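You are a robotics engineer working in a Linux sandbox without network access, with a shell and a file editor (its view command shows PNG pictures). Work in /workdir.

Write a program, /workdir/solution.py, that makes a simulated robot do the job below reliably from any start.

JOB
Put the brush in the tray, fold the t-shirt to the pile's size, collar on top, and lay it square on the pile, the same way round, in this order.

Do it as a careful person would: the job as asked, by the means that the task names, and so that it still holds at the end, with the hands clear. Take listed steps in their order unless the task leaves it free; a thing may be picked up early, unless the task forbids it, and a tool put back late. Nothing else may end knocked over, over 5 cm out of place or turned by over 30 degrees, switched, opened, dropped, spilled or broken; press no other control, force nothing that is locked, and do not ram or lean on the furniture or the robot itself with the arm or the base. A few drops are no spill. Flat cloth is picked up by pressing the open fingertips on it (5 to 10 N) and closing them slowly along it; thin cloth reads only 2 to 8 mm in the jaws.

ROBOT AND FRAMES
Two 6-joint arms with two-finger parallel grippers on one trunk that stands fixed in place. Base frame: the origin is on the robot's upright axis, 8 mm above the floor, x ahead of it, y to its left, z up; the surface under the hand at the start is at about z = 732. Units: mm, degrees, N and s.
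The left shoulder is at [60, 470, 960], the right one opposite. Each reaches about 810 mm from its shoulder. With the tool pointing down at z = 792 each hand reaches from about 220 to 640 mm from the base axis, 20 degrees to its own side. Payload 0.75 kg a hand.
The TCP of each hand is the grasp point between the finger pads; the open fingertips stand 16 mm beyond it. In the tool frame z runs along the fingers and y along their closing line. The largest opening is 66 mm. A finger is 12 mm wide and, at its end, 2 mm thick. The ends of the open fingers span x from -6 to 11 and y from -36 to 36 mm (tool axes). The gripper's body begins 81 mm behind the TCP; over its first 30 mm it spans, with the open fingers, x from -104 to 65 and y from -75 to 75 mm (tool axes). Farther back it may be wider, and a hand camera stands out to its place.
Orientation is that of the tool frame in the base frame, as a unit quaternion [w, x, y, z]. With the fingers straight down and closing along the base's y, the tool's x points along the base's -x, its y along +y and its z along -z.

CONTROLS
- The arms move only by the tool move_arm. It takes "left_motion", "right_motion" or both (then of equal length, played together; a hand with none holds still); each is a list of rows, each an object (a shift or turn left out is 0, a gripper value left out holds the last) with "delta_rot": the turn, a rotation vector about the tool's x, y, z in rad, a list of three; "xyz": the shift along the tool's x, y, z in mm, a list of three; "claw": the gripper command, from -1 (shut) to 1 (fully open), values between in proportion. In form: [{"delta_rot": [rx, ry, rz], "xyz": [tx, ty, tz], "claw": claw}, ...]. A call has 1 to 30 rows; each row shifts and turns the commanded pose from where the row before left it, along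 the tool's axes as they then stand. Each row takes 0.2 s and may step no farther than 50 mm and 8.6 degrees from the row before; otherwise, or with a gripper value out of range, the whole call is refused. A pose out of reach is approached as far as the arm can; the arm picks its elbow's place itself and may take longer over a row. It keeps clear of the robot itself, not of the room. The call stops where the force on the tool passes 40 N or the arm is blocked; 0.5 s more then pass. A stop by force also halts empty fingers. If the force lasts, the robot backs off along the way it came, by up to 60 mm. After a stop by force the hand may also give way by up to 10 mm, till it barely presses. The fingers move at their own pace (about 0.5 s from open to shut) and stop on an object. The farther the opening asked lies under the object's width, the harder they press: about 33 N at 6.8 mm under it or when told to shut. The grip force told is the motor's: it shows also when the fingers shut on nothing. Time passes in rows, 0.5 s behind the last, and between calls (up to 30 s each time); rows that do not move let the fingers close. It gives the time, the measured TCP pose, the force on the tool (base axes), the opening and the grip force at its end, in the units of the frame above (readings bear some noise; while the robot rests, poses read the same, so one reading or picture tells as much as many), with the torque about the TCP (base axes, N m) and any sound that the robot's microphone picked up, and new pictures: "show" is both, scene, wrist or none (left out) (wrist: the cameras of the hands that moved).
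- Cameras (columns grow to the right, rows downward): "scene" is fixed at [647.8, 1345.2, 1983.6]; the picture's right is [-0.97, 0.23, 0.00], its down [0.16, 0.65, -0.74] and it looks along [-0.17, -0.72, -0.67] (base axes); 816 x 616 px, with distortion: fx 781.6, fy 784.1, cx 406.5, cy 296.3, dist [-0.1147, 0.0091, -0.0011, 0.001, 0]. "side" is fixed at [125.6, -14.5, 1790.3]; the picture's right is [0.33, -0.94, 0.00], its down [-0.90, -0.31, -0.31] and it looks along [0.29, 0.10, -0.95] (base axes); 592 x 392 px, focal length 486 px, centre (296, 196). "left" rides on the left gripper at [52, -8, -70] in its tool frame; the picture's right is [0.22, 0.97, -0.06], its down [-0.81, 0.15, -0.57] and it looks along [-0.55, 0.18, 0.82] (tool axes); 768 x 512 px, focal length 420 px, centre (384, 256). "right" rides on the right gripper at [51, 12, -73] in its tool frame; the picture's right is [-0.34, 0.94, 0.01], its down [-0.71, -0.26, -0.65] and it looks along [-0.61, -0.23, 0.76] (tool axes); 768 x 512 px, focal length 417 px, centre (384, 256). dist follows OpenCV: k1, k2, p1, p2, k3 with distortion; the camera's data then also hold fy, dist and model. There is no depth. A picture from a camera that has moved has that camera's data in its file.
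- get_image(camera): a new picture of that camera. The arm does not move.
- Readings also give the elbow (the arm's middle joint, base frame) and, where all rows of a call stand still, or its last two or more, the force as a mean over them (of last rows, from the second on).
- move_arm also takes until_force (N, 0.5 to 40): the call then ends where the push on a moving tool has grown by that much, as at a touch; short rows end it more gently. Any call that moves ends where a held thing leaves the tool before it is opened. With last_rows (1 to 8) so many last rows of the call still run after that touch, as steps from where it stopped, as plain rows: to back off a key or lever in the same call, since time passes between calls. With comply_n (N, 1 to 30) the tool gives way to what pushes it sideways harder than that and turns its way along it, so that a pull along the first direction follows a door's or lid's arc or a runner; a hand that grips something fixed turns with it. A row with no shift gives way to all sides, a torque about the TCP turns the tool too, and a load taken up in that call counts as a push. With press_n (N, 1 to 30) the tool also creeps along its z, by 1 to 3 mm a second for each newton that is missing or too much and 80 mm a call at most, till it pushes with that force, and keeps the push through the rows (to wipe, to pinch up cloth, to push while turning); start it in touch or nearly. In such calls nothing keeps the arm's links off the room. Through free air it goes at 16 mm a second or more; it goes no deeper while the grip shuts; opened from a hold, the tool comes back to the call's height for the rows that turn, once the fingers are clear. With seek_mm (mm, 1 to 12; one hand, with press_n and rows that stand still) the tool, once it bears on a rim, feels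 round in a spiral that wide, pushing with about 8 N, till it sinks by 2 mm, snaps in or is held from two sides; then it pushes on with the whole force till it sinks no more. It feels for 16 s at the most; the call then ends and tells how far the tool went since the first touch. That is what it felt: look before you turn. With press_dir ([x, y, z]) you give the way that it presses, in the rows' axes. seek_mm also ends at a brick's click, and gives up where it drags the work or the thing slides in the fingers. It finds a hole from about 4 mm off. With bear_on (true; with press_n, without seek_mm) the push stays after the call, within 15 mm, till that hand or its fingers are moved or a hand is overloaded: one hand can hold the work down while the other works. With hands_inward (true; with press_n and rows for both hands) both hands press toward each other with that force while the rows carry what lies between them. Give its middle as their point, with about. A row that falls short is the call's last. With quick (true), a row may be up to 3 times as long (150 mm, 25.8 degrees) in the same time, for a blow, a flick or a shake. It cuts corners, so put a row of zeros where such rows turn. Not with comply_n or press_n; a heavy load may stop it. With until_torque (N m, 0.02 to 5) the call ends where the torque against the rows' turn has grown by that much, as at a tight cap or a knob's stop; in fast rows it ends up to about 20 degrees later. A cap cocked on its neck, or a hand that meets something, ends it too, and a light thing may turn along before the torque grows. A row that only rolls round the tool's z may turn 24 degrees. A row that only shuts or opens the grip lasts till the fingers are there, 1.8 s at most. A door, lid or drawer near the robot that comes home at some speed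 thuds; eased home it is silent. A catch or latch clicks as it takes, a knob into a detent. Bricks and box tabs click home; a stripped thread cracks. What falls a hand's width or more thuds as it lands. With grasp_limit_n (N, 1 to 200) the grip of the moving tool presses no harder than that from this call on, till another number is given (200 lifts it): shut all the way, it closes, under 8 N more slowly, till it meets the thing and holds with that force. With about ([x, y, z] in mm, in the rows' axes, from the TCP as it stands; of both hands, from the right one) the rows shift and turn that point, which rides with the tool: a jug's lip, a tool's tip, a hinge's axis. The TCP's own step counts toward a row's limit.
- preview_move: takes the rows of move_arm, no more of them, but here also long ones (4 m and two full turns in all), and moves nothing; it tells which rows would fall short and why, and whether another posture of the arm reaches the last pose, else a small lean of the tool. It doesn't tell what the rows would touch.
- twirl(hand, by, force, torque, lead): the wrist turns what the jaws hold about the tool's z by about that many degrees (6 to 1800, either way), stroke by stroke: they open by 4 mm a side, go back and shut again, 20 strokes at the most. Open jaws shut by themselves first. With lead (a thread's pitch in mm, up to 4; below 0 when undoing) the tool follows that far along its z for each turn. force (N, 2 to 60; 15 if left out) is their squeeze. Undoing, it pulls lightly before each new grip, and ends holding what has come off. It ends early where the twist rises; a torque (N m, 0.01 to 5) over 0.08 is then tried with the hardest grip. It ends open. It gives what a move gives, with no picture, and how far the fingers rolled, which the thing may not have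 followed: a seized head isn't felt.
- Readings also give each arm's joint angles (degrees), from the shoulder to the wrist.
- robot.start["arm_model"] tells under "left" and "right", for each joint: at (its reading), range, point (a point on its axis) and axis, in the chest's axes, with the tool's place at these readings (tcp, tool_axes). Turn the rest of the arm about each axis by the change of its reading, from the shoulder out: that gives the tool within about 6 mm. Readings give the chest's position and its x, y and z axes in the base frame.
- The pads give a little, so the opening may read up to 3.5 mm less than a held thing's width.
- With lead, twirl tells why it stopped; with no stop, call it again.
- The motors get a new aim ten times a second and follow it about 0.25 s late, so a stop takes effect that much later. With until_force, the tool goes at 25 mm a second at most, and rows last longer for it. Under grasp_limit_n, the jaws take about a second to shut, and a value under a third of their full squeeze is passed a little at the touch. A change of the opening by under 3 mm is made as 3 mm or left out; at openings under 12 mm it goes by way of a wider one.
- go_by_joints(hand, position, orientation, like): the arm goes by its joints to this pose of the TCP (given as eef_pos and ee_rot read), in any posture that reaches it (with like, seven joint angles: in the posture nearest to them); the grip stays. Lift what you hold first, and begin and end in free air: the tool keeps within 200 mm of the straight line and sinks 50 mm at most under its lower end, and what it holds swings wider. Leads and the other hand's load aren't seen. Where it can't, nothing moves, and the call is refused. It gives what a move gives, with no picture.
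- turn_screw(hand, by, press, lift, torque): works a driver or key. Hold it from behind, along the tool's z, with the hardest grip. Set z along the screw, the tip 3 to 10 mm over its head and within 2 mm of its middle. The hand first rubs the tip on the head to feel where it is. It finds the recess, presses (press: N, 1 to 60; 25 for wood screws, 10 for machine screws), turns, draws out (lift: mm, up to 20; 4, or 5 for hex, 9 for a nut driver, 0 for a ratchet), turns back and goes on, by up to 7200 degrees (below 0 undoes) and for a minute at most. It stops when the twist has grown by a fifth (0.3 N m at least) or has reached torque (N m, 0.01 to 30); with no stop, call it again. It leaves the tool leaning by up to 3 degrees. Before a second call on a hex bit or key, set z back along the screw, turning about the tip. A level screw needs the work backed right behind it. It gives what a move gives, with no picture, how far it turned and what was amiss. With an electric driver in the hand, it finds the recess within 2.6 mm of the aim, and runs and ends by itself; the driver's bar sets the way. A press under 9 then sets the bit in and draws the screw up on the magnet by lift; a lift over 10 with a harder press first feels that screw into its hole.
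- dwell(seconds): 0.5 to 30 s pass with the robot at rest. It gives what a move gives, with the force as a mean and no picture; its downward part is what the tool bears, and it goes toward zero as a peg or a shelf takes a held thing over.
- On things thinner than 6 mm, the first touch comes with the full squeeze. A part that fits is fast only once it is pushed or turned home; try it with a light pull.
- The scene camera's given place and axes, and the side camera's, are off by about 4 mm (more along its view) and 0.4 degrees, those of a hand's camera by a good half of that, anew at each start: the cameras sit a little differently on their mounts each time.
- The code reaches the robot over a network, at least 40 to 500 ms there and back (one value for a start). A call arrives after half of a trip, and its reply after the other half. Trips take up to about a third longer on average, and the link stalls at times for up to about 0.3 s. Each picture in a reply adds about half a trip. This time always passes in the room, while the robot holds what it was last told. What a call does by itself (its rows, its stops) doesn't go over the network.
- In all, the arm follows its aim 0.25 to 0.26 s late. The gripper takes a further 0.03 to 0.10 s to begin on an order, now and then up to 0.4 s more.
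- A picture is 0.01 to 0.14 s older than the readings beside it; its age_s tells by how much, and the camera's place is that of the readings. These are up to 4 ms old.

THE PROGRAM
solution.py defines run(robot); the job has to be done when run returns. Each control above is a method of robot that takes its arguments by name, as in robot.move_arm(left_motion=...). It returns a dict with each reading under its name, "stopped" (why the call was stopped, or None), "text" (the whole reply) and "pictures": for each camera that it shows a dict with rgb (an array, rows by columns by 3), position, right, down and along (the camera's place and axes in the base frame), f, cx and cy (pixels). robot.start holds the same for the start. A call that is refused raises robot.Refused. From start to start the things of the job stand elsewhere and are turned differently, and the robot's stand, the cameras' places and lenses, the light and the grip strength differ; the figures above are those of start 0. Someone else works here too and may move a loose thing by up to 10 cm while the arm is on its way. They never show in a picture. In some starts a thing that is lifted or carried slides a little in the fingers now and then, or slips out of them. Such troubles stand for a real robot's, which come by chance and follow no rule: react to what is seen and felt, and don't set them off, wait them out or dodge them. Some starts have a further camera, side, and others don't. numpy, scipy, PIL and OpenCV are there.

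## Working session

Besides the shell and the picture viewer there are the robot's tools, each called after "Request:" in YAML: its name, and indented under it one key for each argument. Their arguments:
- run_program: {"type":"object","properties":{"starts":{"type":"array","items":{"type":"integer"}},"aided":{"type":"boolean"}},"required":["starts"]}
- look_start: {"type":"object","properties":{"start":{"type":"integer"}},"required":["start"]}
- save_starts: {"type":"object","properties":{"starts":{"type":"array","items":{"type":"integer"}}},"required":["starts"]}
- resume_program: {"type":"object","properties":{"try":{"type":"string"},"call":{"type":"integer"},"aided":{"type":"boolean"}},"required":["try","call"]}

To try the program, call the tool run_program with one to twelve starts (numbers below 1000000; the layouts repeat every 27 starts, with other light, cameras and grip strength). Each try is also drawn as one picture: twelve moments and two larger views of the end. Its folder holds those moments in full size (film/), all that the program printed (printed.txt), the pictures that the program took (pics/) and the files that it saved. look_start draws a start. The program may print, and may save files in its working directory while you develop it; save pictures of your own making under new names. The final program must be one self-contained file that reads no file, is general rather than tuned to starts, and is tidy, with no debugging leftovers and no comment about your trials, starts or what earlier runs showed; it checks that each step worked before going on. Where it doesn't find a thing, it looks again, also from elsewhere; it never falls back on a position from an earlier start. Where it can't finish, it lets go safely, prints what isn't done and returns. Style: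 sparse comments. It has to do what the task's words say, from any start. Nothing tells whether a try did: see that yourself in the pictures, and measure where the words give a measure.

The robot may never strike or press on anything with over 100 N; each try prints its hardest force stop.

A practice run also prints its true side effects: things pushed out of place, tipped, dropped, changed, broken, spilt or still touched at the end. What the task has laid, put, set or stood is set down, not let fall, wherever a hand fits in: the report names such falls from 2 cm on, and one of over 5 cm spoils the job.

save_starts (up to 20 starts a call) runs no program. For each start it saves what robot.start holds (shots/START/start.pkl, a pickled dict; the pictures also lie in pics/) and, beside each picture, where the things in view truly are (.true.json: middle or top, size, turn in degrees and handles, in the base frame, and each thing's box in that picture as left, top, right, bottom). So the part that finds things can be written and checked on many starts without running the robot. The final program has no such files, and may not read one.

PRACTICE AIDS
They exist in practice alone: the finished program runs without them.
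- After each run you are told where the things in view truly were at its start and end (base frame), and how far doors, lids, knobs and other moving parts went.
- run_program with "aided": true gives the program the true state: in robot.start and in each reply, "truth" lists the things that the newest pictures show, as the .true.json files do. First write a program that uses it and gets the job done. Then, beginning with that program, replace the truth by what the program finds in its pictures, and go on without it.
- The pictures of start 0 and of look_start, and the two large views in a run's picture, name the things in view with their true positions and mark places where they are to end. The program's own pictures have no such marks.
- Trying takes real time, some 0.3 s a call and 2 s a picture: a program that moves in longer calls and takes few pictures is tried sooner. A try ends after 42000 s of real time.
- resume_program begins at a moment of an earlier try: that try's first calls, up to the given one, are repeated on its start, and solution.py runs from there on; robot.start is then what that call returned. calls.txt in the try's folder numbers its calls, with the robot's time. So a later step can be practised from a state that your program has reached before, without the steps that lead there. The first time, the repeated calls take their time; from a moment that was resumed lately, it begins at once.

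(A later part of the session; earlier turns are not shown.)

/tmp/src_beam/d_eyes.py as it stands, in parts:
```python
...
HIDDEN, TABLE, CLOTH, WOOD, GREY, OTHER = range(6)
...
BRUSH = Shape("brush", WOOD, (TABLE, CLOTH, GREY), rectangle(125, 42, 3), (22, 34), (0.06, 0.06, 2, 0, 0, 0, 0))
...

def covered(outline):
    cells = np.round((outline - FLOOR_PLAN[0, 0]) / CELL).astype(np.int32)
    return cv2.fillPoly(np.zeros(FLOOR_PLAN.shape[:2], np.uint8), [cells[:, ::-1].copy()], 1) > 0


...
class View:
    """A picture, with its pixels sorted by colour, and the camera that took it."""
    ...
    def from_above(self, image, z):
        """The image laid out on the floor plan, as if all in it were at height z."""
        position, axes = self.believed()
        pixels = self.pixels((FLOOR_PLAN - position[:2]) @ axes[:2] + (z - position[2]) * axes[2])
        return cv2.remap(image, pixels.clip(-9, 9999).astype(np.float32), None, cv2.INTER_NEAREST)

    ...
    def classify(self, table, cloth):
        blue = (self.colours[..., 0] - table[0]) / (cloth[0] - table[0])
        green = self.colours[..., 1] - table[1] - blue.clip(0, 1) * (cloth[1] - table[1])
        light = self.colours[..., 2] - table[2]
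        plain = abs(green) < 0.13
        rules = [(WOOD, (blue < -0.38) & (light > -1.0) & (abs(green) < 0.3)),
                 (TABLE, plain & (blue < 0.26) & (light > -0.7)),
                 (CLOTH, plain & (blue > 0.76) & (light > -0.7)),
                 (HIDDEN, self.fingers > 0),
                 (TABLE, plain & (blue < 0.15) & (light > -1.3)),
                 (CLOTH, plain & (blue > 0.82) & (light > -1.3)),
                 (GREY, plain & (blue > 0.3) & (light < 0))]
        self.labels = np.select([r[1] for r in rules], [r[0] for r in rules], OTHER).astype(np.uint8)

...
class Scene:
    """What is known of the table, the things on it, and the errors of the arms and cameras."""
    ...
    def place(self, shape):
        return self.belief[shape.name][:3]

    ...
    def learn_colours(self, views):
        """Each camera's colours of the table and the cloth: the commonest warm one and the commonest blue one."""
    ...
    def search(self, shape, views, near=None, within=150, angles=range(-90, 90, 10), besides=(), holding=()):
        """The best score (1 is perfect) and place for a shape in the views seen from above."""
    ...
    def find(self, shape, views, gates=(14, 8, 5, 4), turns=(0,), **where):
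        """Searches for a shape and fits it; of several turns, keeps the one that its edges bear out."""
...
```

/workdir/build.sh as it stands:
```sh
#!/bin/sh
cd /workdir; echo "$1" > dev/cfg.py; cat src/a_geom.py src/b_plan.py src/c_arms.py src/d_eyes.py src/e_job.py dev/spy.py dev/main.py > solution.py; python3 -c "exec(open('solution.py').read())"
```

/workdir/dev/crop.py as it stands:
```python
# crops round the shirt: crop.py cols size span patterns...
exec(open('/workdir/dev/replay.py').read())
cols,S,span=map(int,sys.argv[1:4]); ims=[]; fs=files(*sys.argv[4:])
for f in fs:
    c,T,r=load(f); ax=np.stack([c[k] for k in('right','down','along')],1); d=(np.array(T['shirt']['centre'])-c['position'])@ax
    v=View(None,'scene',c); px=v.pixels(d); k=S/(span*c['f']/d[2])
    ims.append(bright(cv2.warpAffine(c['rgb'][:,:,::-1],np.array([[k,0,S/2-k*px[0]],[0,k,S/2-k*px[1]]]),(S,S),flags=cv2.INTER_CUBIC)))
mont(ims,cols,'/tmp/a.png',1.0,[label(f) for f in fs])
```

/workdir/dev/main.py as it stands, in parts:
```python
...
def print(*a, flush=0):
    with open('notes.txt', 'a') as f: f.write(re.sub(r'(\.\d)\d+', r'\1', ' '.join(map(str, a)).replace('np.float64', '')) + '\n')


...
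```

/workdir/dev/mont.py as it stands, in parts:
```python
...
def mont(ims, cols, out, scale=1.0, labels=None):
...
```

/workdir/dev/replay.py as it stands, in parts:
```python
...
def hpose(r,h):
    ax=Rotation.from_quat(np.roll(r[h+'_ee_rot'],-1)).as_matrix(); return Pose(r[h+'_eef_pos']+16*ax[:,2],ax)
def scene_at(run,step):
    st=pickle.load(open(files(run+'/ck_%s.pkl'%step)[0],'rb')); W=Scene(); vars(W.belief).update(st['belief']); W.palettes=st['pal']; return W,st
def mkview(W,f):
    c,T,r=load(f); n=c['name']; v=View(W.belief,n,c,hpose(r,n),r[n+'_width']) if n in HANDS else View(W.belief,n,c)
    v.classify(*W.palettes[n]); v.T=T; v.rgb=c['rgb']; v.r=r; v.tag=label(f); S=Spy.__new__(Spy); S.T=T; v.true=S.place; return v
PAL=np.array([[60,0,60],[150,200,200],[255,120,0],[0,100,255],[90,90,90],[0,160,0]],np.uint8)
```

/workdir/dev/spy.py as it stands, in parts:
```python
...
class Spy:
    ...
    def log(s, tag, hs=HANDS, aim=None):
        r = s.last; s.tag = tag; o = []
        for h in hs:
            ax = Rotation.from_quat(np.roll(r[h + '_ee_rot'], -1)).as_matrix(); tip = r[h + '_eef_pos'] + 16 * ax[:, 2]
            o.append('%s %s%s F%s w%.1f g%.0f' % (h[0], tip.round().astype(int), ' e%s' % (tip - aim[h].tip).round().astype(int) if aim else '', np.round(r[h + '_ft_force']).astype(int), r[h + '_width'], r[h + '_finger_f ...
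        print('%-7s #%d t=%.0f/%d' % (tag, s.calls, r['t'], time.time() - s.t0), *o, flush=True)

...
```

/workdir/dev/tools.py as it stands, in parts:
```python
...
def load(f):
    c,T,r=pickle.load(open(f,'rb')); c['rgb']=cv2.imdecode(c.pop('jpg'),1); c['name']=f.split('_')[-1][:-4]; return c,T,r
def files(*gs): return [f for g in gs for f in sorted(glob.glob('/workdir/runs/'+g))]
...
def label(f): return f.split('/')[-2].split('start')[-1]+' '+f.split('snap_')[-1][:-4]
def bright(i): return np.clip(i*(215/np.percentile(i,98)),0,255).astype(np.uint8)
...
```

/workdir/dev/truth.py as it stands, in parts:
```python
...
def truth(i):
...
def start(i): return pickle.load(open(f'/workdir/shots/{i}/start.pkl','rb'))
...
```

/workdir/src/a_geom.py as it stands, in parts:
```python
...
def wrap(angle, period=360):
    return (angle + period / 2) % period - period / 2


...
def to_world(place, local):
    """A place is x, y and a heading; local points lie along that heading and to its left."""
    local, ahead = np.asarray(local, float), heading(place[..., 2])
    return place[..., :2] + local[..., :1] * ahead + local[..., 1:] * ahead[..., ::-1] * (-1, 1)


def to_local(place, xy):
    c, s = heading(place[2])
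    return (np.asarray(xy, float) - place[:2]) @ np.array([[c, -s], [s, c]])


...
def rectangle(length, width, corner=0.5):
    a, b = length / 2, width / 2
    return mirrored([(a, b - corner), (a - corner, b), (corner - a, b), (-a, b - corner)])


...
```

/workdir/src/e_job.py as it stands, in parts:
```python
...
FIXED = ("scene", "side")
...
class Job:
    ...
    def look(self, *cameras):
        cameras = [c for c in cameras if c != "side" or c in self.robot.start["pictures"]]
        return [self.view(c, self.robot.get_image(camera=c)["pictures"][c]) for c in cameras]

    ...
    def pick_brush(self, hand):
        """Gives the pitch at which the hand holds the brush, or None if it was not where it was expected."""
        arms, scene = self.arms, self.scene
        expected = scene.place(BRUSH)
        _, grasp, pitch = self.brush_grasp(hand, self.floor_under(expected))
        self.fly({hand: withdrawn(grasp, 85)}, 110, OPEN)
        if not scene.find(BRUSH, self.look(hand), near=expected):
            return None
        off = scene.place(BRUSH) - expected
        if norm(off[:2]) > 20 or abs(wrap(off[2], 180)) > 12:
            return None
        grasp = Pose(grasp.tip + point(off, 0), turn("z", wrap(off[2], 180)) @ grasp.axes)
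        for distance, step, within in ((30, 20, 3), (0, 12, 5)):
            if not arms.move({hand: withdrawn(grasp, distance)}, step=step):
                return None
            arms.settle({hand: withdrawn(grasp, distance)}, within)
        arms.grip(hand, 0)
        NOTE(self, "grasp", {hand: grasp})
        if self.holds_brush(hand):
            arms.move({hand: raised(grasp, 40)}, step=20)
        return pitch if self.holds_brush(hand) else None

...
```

View /tmp/a.png

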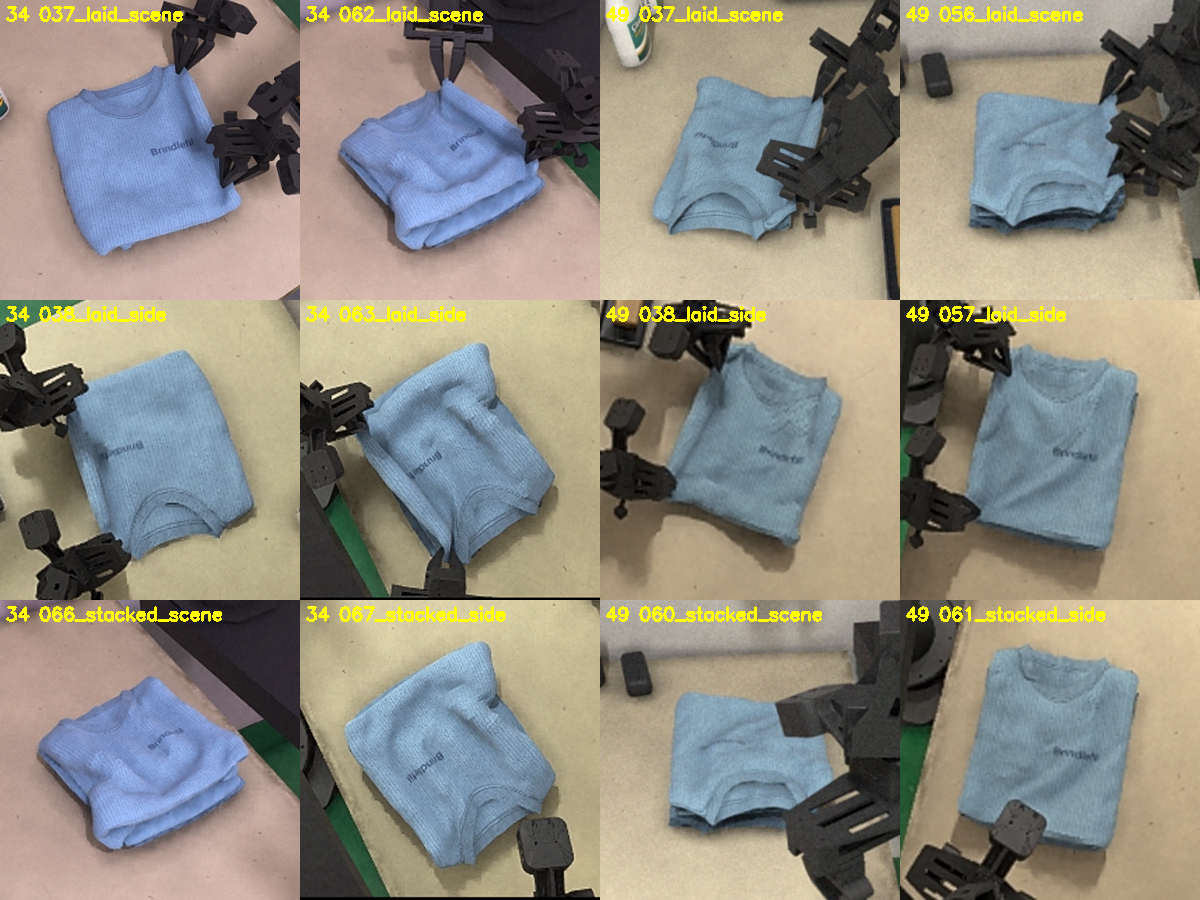

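```bash
cd /workdir && cat dev/replay.py; ls runs/037_start33/snap* | sed 's#.*/##' | head -40 | tr '\n' ' '; cat runs/037_start46/notes.txt | grep -v ^brush | cut -c1-150
```

```text
# replays a run's logged replies through the current code (as long as it makes the same kind of calls)
import sys; sys.path.insert(0,'/workdir/dev'); from tools import *
exec(''.join(open('/workdir/src/%s.py'%n).read() for n in 'a_geom b_plan c_arms d_eyes e_job'.split())+open('/workdir/dev/spy.py').read())
def NOTE(*a): pass
def hpose(r,h):
    ax=Rotation.from_quat(np.roll(r[h+'_ee_rot'],-1)).as_matrix(); return Pose(r[h+'_eef_pos']+16*ax[:,2],ax)
def scene_at(run,step):
    st=pickle.load(open(files(run+'/ck_%s.pkl'%step)[0],'rb')); W=Scene(); vars(W.belief).update(st['belief']); W.palettes=st['pal']; return W,st
def mkview(W,f):
    c,T,r=load(f); n=c['name']; v=View(W.belief,n,c,hpose(r,n),r[n+'_width']) if n in HANDS else View(W.belief,n,c)
    v.classify(*W.palettes[n]); v.T=T; v.rgb=c['rgb']; v.r=r; v.tag=label(f); S=Spy.__new__(Spy); S.T=T; v.true=S.place; return v
PAL=np.array([[60,0,60],[150,200,200],[255,120,0],[0,100,255],[90,90,90],[0,160,0]],np.uint8)
snap_000_start_scene.pkl snap_001_start_right.pkl snap_002_start_left.pkl snap_003_start_side.pkl snap_004_survey_left.pkl snap_005_survey_right.pkl snap_006_survey_scene.pkl snap_007_survey_side.pkl snap_008_survey_left.pkl snap_009_survey_right.pkl snap_010_survey_scene.pkl snap_011_survey_side.pkl snap_012_survey_left.pkl snap_013_survey_right.pkl snap_014_survey_left.pkl snap_015_survey_right.pkl snap_016_survey_scene.pkl snap_017_survey_side.pkl snap_018_stow_brush_right.pkl snap_019_grasp_right.pkl snap_020_grasp_scene.pkl snap_021_grasp_side.pkl snap_022_brush_left.pkl snap_023_brush_left.pkl snap_024_brush_scene.pkl snap_025_brush_side.pkl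 snap_026_brush_left.pkl snap_027_brush_left.pkl snap_028_brush_scene.pkl snap_029_brush_side.pkl snap_030_brush_left.pkl snap_031_brush_left.pkl snap_032_brush_scene.pkl snap_033_brush_side.pkl snap_034_brush_left.pkl snap_035_brush_left.pkl snap_036_brush_scene.pkl snap_037_brush_side.pkl snap_038_brush_left.pkl snap_039_brush_left.pkl == survey #19 t=20/21 zt+3 s[ 0 -1  0][306 656] p[1 0 1][289 220] b[-1  1  1] t[-1 -2  0]
grasp   #27 t=32/28 r e[2 0 0] F[-6 -2 2] w0.0 g21
grasp   #42 t=50/43 r e[2 0 0] F[4 0 1] w46.0 g27
TROUBLE stow_brush the brush does not end up in the tray
```

```bash
cd /workdir && cat > /tmp/b1.py <<'E'
exec(open('/workdir/dev/replay.py').read())
ims=[];labs=[]
for run,ns in (('037_start33',(22,26)),('037_start46',None)):
    W,st=scene_at(run,'survey')
    fs=files(run+'/snap*_left.pkl',run+'/snap*_right.pkl'); k=0
    for f in sorted(fs):
        v=mkview(W,f)
        if 'brush' not in v.tag or v.position[2]>W.table+260: continue
        p=v.true('brush'); sc,q=W.search(BRUSH,[v],near=p); print(v.tag,round(sc,2),q-p,hpose(v.r,v.name).axes[:,2].round(2),v.T['brush']['size'],v.T['brush']['tilt'])
        k+=1
        if k<=(2 if run[-2:]=='33' else 4): ims+=[bright(cv2.resize(v.rgb[:,:,::-1],(384,256))),cv2.resize(PAL[v.labels],(384,256))]; labs+=[v.tag,'']
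mont(ims,4,'/tmp/a.png',1.0,labs)
E
python3 /tmp/b1.py
```

```text
33 018_stow_brush_right 0.88 [-4. 16. -1.] [ 0.3  0.2 -0.9] [45.0, 134.0, 39.0] 0
33 022_brush_left 0.47 [-17. -33. 162.] [ 0.  0. -1.] [45.0, 134.0, 39.0] 0
33 026_brush_left 0.47 [-17. -33. 162.] [ 0.  0. -1.] [45.0, 134.0, 39.0] 0
33 030_brush_left 0.46 [-17. -38. 162.] [ 0.  0. -1.] [45.0, 134.0, 39.0] 0
33 034_brush_left 0.46 [-17. -33. 152.] [ 0.  0. -1.] [45.0, 134.0, 39.0] 0
33 038_brush_left 0.45 [-17. -38. 162.] [ 0.  0. -1.] [45.0, 134.0, 39.0] 0
33 042_brush_left 0.46 [-17. -33. 162.] [ 0.  0. -1.] [45.0, 134.0, 39.0] 0
33 046_brush_left 0.46 [-17. -38. 162.] [ 0.  0. -1.] [45.0, 134.0, 39.0] 0
33 050_brush_left 0.47 [-17. -38. 162.] [ 0.  0. -1.] [45.0, 134.0, 39.0] 0
33 054_brush_left 0.46 [-17. -38. 162.] [ 0.  0. -1.] [45.0, 134.0, 39.0] 0
46 018_stow_brush_right 0.74 [  9.  -2. 177.] [ 0.1  0.1 -1. ] [45.0, 132.0, 38.0] 0
46 025_brush_right 0.83 [ 10.   1. 186.] [ 0.3  0.2 -0.9] [45.0, 132.0, 38.0] 0
46 038_brush_left 0.27 [-25. -64. 172.] [ 0.  0. -1.] [45.0, 132.0, 38.0] 0
46 042_brush_left 0.24 [-30. -64. 152.] [ 0. -0. -1.] [45.0, 132.0, 38.0] 0
46 049_brush_left 0.24 [-25. -74. 172.] [ 0.  0. -1.] [45.0, 132.0, 38.0] 0
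46 056_brush_left 0.29 [-30. -64. 152.] [ 0. -0. -1.] [45.0, 132.0, 38.0] 0
46 060_brush_left 0.27 [ 20. -59.  52.] [ 0.  0. -1.] [45.0, 132.0, 38.0] 0
46 064_brush_left 0.24 [-30. -64. 152.] [ 0.  0. -1.] [45.0, 132.0, 38.0] 0
46 071_brush_left 0.29 [-30. -64. 152.] [ 0. -0. -1.] [45.0, 132.0, 38.0] 0
46 078_brush_left 0.27 [-30. -64. 152.] [ 0.  0. -1.] [45.0, 132.0, 38.0] 0
```

View /tmp/a.png

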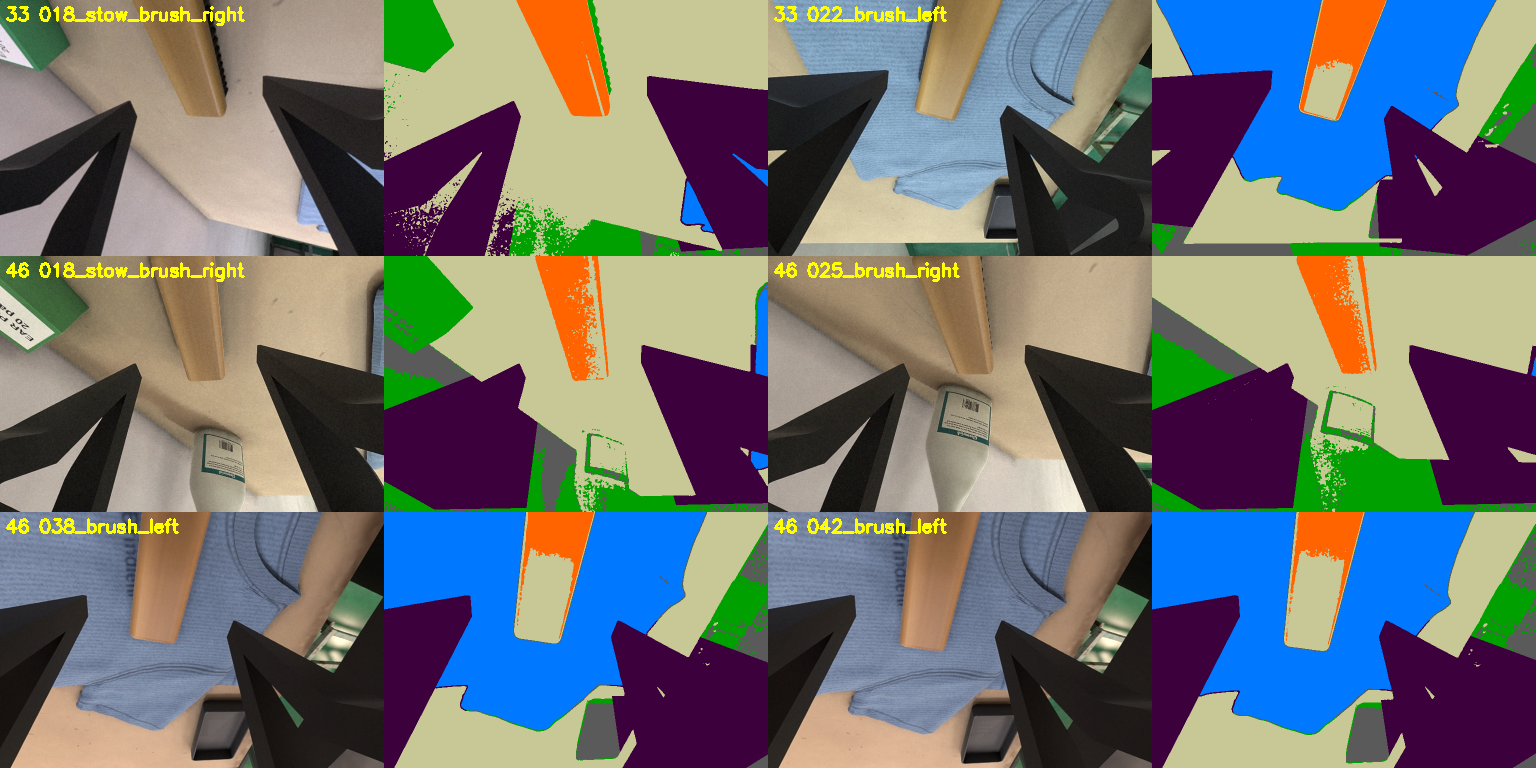

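```bash
cd /workdir && cat > /tmp/b2.py <<'E'
exec(open('/workdir/dev/replay.py').read())
ims=[];labs=[]
for run,ns in (('037_start33',(18,22,23)),('037_start46',(18,25,38,39,30))):
    W,st=scene_at(run,'survey')
    for n in ns:
        v=mkview(W,files(run+'/snap_%03d*'%n)[0]); t,c=W.palettes[v.name]; b=(v.colours[...,0]-t[0])/(c[0]-t[0]); print(v.tag,t.round(2).tolist(),c.round(2).tolist())
        im=cv2.applyColorMap(np.clip((np.round(b*10)/10+.7)*255,0,255).astype(np.uint8),cv2.COLORMAP_JET); ims+=[cv2.resize(im,(384,256))]; labs+=[v.tag]
bar=cv2.applyColorMap(np.clip((np.round(np.linspace(-.7,.3,384)*10)/10+.7)*255,0,255).astype(np.uint8)[None].repeat(256,0),cv2.COLORMAP_JET)
mont(ims+[bar],3,'/tmp/a.png',1.0,labs+['-.7 .. .3'])
E
python3 /tmp/b2.py
```

```text
33 018_stow_brush_right [-0.2199999988079071, 0.0, 4.820000171661377] [0.4099999964237213, -0.05000000074505806, 4.679999828338623]
33 022_brush_left [-0.28999999165534973, 0.07999999821186066, 4.920000076293945] [0.36000001430511475, 0.029999999329447746, 4.840000152587891]
33 023_brush_left [-0.28999999165534973, 0.07999999821186066, 4.920000076293945] [0.36000001430511475, 0.029999999329447746, 4.840000152587891]
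46 018_stow_brush_right [-0.3499999940395355, 0.05000000074505806, 4.869999885559082] [0.28999999165534973, 0.019999999552965164, 4.739999771118164]
46 025_brush_right [-0.3499999940395355, 0.05000000074505806, 4.869999885559082] [0.28999999165534973, 0.019999999552965164, 4.739999771118164]
46 038_brush_left [-0.4399999976158142, 0.0, 4.71999979019165] [0.2800000011920929, -0.03999999910593033, 4.559999942779541]
46 039_brush_left [-0.4399999976158142, 0.0, 4.71999979019165] [0.2800000011920929, -0.03999999910593033, 4.559999942779541]
46 030_grasp_scene [-0.41999998688697815, 0.11999999731779099, 4.78000020980835] [0.3199999928474426, 0.029999999329447746, 4.650000095367432]
```

View /tmp/a.png

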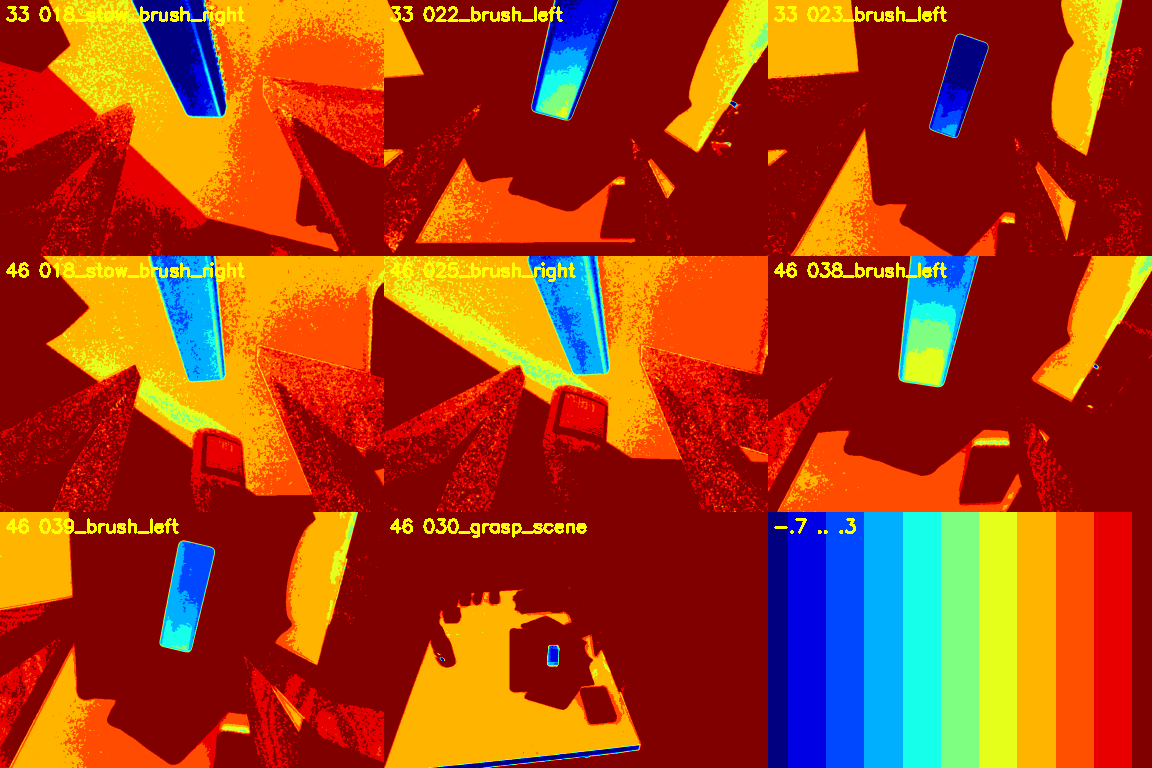

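```bash
cd /workdir && cat dev/jumps.py; cat > /tmp/b3.py <<'E'
exec(open('/workdir/dev/replay.py').read())
for n,kw,r in log('037_start46')[:26]:
    b=[t for t in r.get('truth',[]) if t['name']=='brush']
    print(n,round(r['t'],1),hpose(r,'right').tip.round(),r['right_width'],np.round(r['right_ft_force']),b and (b[0]['centre'],b[0]['yaw']))
for f in files('037_start46/snap*')[14:27]:
    c,T,r=load(f); print(label(f),r['t'],T['brush']['centre'],T['brush']['yaw'])
E
python3 /tmp/b3.py
```

```text
exec(open('/workdir/dev/replay.py').read())
for f in files(*[p+'/log.pkl' for p in sys.argv[1:]]):
    run=f.split('/')[-2]; last={}; o=[]
    for i,(n,k,r) in enumerate(log(run)):
        for t in r.get('truth',[]):
            if 'centre' not in t or not any(w in t['name'] for w in ('shirt','brush','tray')): continue
            nm=t['name']+(str(int(t['centre'][2])//12) if 'folded' in t['name'] else ''); c=np.array(t['centre'])
            near=min(norm(c[:2]-r[h+'_eef_pos'][:2]) for h in HANDS)
            if nm in last and norm(c-last[nm])>15 and (i<24 or i<70 and nm!='brush' or not any(w in nm for w in('shirt','brush'))): o.append('%s #%d %d'%(nm,i,norm(c-last[nm])))
            last[nm]=c
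    print(run,o[:3],end='; ')
move_arm 2.7 [ 371. -401. 1032.] 66.0 [ 4.  1. -1.] ([651.0, -328.0, 751.0], 153.0)
move_arm 6.6 [ 354. -267. 1025.] 66.0 [-6. -6. -4.] ([651.0, -328.0, 751.0], 153.0)
move_arm 10.5 [ 329. -265.  906.] 66.0 [3. 3. 1.] ([651.0, -328.0, 751.0], 153.0)
move_arm 15.7 [ 281. -538. 1009.] 66.0 [-6.  1. -4.] ([651.0, -328.0, 751.0], 153.0)
dwell 20.2 [ 281. -539. 1009.] 66.0 [-4.  0. -4.] ([651.0, -328.0, 751.0], 153.0)
move_arm 22.0 [ 281. -539. 1009.] 66.0 [-4.  1. -3.] ([651.0, -328.0, 751.0], 153.0)
move_arm 24.8 [ 633. -343.  836.] 66.0 [-14.  -3.   0.] ([651.0, -328.0, 751.0], 153.0)
move_arm 26.8 [ 645. -340.  782.] 66.0 [-15.  -3.   2.] ([659.0, -271.0, 751.0], 154.0)
move_arm 27.7 [ 648. -338.  783.] 66.0 [-16.  -4.   1.] ([665.0, -231.0, 751.0], 154.0)
move_arm 29.1 [ 650. -337.  754.] 66.0 [-16.  -4.   2.] ([665.0, -231.0, 751.0], 154.0)
move_arm 30.1 [ 653. -333.  754.] 66.0 [-16.  -4.   2.] ([665.0, -231.0, 751.0], 154.0)
move_arm 31.5 [ 653. -333.  754.] 0.0 [-6. -2.  2.] ([665.0, -231.0, 751.0], 154.0)
move_arm 34.5 [ 612. -324.  917.] 66.0 [ 8.  4. -3.] ([665.0, -231.0, 751.0], 154.0)
move_arm 38.3 [ 295. -292. 1024.] 66.0 [4. 5. 1.] ([665.0, -231.0, 751.0], 154.0)
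move_arm 42.6 [ 637. -253.  828.] 66.0 [-13.  -4.   0.] ([665.0, -231.0, 751.0], 154.0)
move_arm 44.6 [ 656. -247.  778.] 66.0 [-14.  -5.   1.] ([665.0, -231.0, 751.0], 154.0)
move_arm 45.5 [ 658. -243.  780.] 66.0 [-15.  -6.   2.] ([665.0, -231.0, 751.0], 154.0)
move_arm 46.9 [ 665. -241.  750.] 66.0 [-16.  -5.   3.] ([665.0, -231.0, 751.0], 154.0)
move_arm 47.9 [ 667. -236.  752.] 66.0 [-17.  -6.   2.] ([665.0, -231.0, 751.0], 154.0)
move_arm 49.6 [ 668. -235.  752.] 46.0 [4. 0. 1.] ([668.0, -232.0, 751.0], 154.0)
move_arm 50.7 [ 662. -237.  774.] 45.9 [18.  6. -6.] ([662.0, -233.0, 773.0], 154.0)
move_arm 53.8 [381. -10. 784.] 45.4 [-1. -2. -4.] ([379.0, -2.0, 783.0], 167.0)
move_arm 54.7 [386.  -4. 793.] 45.4 [ -7. -10.   1.] ([384.0, 4.0, 792.0], 166.0)
move_arm 56.1 [386.  -4. 768.] 45.4 [1. 2. 3.] ([384.0, 4.0, 767.0], 166.0)
move_arm 57.3 [385.  -1. 758.] 45.1 [-3. -2.  5.] ([383.0, 6.0, 757.0], 166.0)
move_arm 59.1 [385.  -0. 758.] 59.1 [-0.  1. -0.] ([380.0, 9.0, 758.0], 168.0)
46 014_survey_left 15.7 [651.0, -328.0, 751.0] 153.0
46 015_survey_right 15.7 [651.0, -328.0, 751.0] 153.0
46 016_survey_scene 15.7 [651.0, -328.0, 751.0] 153.0
46 017_survey_side 15.7 [651.0, -328.0, 751.0] 153.0
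46 018_stow_brush_right 24.8 [651.0, -328.0, 751.0] 153.0
46 019_grasp_right 34.5 [665.0, -231.0, 751.0] 154.0
46 020_grasp_scene 34.5 [665.0, -231.0, 751.0] 154.0
46 021_grasp_side 34.5 [665.0, -231.0, 751.0] 154.0
46 022_grasp_right 38.3 [665.0, -231.0, 751.0] 154.0
46 023_grasp_scene 38.3 [665.0, -231.0, 751.0] 154.0
46 024_grasp_side 38.3 [665.0, -231.0, 751.0] 154.0
46 025_brush_right 42.6 [665.0, -231.0, 751.0] 154.0
46 026_grasp_right 63.4 [380.0, 9.0, 758.0] 168.0
```

```bash
cd /workdir && cat > /tmp/b4.py <<'E'
exec(open('/workdir/dev/replay.py').read())
from truth import truth,start
for i in range(40):
    try: S=start(i)
    except Exception: continue
    T=truth(i); W=Scene(); W.belief.mean[0]=T['tray']['foot_top_z'][0]
    V=[View(W.belief,n,c) for n,c in S['pictures'].items() if n in FIXED]; W.learn_colours(V); o=[]
    b=T['brush']; p=np.array([*b['centre'][:2],b['yaw']+90])
    for v in V:
        t,c=W.palettes[v.name]; bl=v.from_above((v.colours[...,0]-t[0])/(c[0]-t[0]),b['foot_top_z'][1]); m=covered(to_world(p,rectangle(100,24)))
        o.append('%.2f'%np.percentile(bl[m],40))
    print(i,*o,end=' | ')
E
python3 /tmp/b4.py
```

```text
0 -1.08 -1.14 | 1 -1.14 -1.12 | 2 -1.39 -1.47 | 3 -0.82 -0.79 | 4 -0.62 -0.70 | 5 -1.39 -1.39 | 6 -0.91 -0.87 | 7 -1.01 -1.07 | 8 -0.80 -0.73 | 9 -1.12 -1.32 | 10 -0.77 -0.73 | 11 -1.27 -1.43 | 12 -0.83 -0.86 | 13 -0.81 -0.83 | 14 -0.77 -0.71 | 15 -0.98 -1.01 | 16 -0.97 -1.03 | 17 -0.58 -0.61 | 18 -1.03 -1.24 | 19 -0.98 -1.05 | 20 -1.01 -1.11 | 21 -0.70 -0.72 | 22 -1.11 -1.14 | 23 -0.96 -0.92 | 24 -1.14 -1.20 | 25 -1.06 -1.09 | 26 -0.91 -0.95 | 27 -0.82 -0.96 | 28 -0.64 -0.61 | 29 -0.81 -0.82 | 30 -0.63 -0.58 | 31 -1.07 -1.09 | 32 -0.82 -0.87 | 33 -0.76 -0.81 | 34 -0.85 -0.95 | 35 -0.58 -0.63 | 36 -0.69 -0.71 | 37 -0.70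 -0.75 | 38 -0.51 -0.73 | 39 -1.13 -1.23 | 
```

```bash
cd /workdir && python3 - <<'E'
p='src/d_eyes.py'; s=open(p).read()
s=s.replace('''def covered(outline):''','''def patches(mask, seeds):
    """The connected parts of a mask that are largely made of seeds."""
    parts = cv2.connectedComponents(mask.astype(np.uint8))[1]
    return mask & (np.bincount(parts.ravel(), seeds.ravel()) > 0.4 * np.bincount(parts.ravel()))[parts]


def covered(outline):''')
s=s.replace('''        plain = abs(green) < 0.13
        rules = [(WOOD, (blue < -0.38) & (light > -1.0) & (abs(green) < 0.3)),
''','''        plain, woody = abs(green) < 0.13, (light > -1.0) & (abs(green) < 0.3)
        wood = woody & (blue < -0.32)
        for paled_by_sheen in (-0.22, 0.2):
            wood |= patches(woody & (blue < paled_by_sheen), wood)
        rules = [(WOOD, wood),
''')
open(p,'w').write(s)
p='src/e_job.py'; s=open(p).read()
s=s.replace('''        if not scene.find(BRUSH, self.look(hand), near=expected):
            return None
''','''        scene.find(BRUSH, self.look(hand), near=expected)
''')
open(p,'w').write(s)
E
cat > /tmp/b1.py <<'E'
exec(open('/workdir/dev/replay.py').read())
for run in [f.split('/')[-2] for f in files('02[23]*/ck_survey.pkl','037*/ck_survey.pkl')]:
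    W,st=scene_at(run,'survey'); o=[]
    for f in files(run+'/snap*')[18:46]:
        if 'brush' not in f and 'grasp' not in f: continue
        v=mkview(W,f); p=v.true('brush'); m,c=W.belief.mean.copy(),W.belief.cov.copy()
        if v.name in FIXED: continue
        ok=W.find(BRUSH,[v],near=p); e=to_local(p,W.place(BRUSH)[:2]); o.append('%.2f'%W.score+('(%d,%d,%d)'%(*e,wrap(W.place(BRUSH)[2]-p[2],180)) if ok else '')); W.belief.mean,W.belief.cov=m,c
    print(run,*o[:9])
E
python3 /tmp/b1.py; ls runs/037_start34/film | tr '\n' ' '
```

```text
022_start1 0.89(1,0,0) 0.83(2,0,1) 0.97(0,-1,0) 0.89(1,0,0) 0.83(-26,0,1) 0.96(1,0,0) 0.88(2,0,0) 0.85(-14,-1,1) 0.98(0,-1,0)
022_start24 0.77(7,2,0) 0.79(8,1,0) 0.00 0.88(-1,-3,0) 0.81(-4,-3,0) 0.46 0.00
022_start5 0.89(-3,2,0) 0.88(-1,1,0) 0.00 0.89(1,4,0) 0.77(3,4,0) 0.45 0.37
023_start1 0.87(1,0,-1) 0.94(-2,0,0) 0.89(-3,0,0) 0.47 0.67(2,2,0)
023_start16 0.91(-2,1,-2) 1.00(3,0,0) 0.88(6,1,0) 0.50 0.68(-4,0,0)
023_start2 0.91(3,1,1) 1.00(1,0,0) 0.81(-1,0,0) 0.51 0.66(-1,1,0)
023_start9 0.74(-2,4,0) 1.00(0,5,0) 0.80(2,4,0) 0.42 0.64(0,4,0)
037_start33 0.89(0,-2,0) 0.93(-2,0,0) 0.88(-4,-1,0) 0.99(-1,-2,0) 0.88(-4,-1,0) 0.98(-1,-2,0) 0.88(-5,-2,0) 0.98(-1,-1,0) 0.88(-5,-1,0)
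037_start34 0.78(4,0,0) 0.99(-2,-2,0) 0.90(-1,0,0) 0.47 0.69(0,1,0)
037_start46 0.90(0,3,0) 0.83(-1,3,0) 0.88(0,-4,0) 0.90(2,2,0) 0.92(-1,1,0) 0.01 0.18 0.00 0.87(-5,1,0)
037_start49 0.80(3,0,0) 0.89(-3,0,0) 0.86(-7,-1,0) 0.50 0.74(3,0,0)
00_0s.png 01_29s.png 02_51s.png 03_80s.png 04_103s.png 05_135s.png 06_162s.png 07_205s.png 08_245s.png 09_308s.png 10_346s.png 11_364s.png 
```

View /workdir/runs/037_start34/film.png

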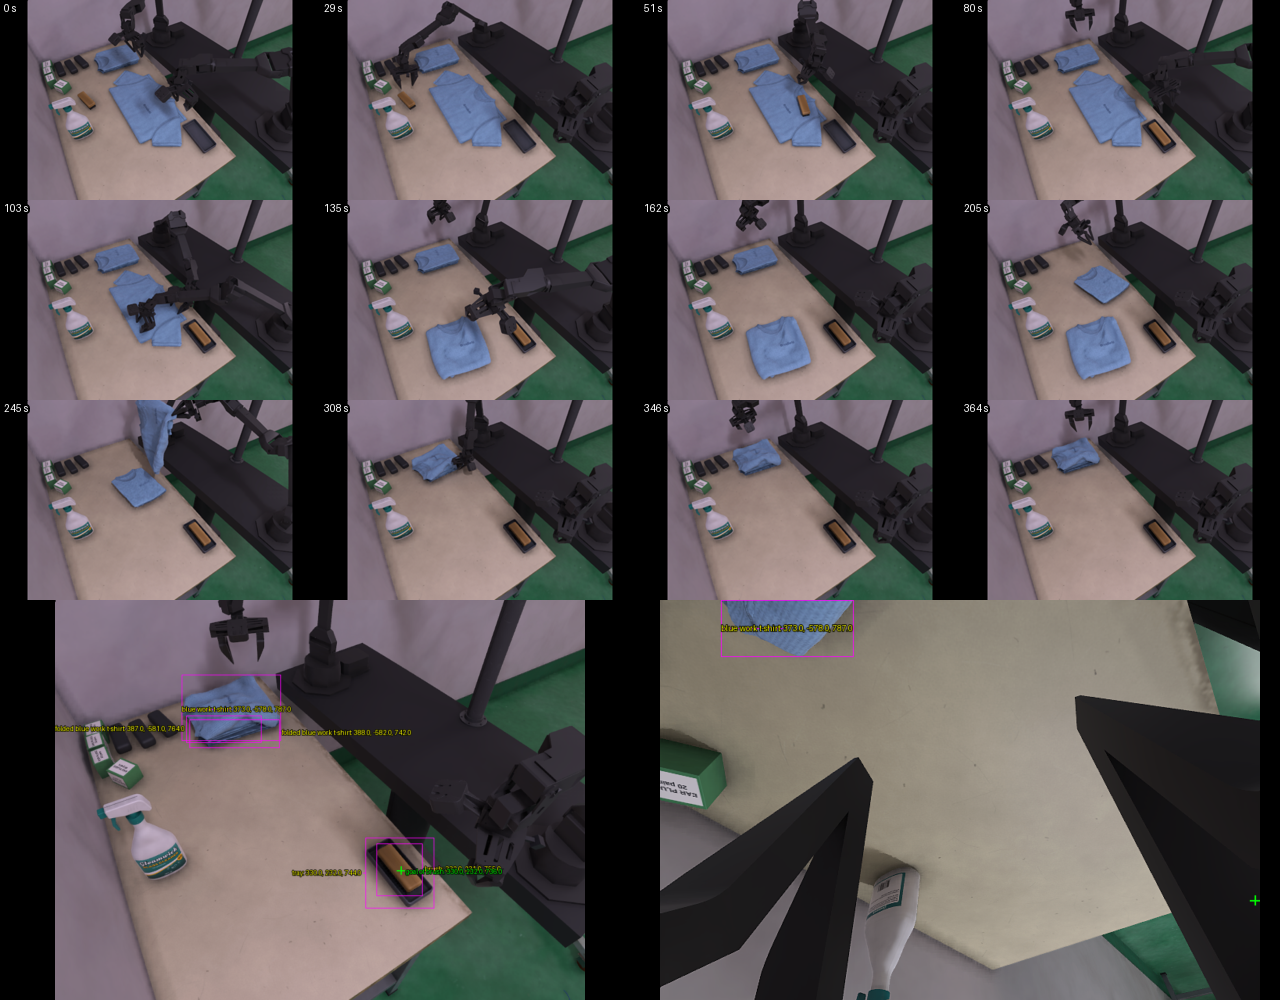

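```bash
cd /workdir
ls runs/037_start34/snap* | sed 's#.*/snap_##; s/.pkl//' | tail -55 | tr '\n' ' '; cd dev; python3 crop.py 4 380 440 "037_start34/$(ls ../runs/037_start34 | grep snap.*right | tail -1)" "037_start34/$(ls ../runs/037_start34 | grep snap.*right | tail -3 | head -1)" "037_start49/$(ls ../runs/037_start49 | grep snap.*right | tail -1)" "037_start49/$(ls ../runs/037_start49 | grep snap.*right | tail -3 | head -1)" '037_start34/snap_04[14]*' '037_start49/snap_04[14]*'
```

```text
031_fold_shirt_scene 032_fold_shirt_side 033_plan_left 034_plan_right 035_plan_scene 036_plan_side 037_laid_scene 038_laid_side 039_laid_left 040_laid_right 041_measure_folded_left 042_measure_folded_right 043_measure_folded_scene 044_measure_folded_side 045_drawn_right 046_drawn_scene 047_drawn_side 048_drawn_right 049_drawn_scene 050_drawn_side 051_drawn_right 052_drawn_scene 053_drawn_side 054_drawn_right 055_drawn_scene 056_drawn_side 057_drawn_right 058_drawn_scene 059_drawn_side 060_plan2_left 061_plan2_right 062_laid_scene 063_laid_side 064_laid_left 065_laid_right 066_stacked_scene 067_stacked_side 068_return_pile_right 069_return_pile_scene 070_return_pile_side 071_pushed_right 072_pushed_scene 073_pushed_side 074_pushed_right 075_pushed_scene 076_pushed_side 077_pushed_right 078_pushed_scene 079_pushed_side 080_pushed_right 081_pushed_scene 082_pushed_side 083_pushed_right 084_pushed_scene 085_pushed_side 
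```

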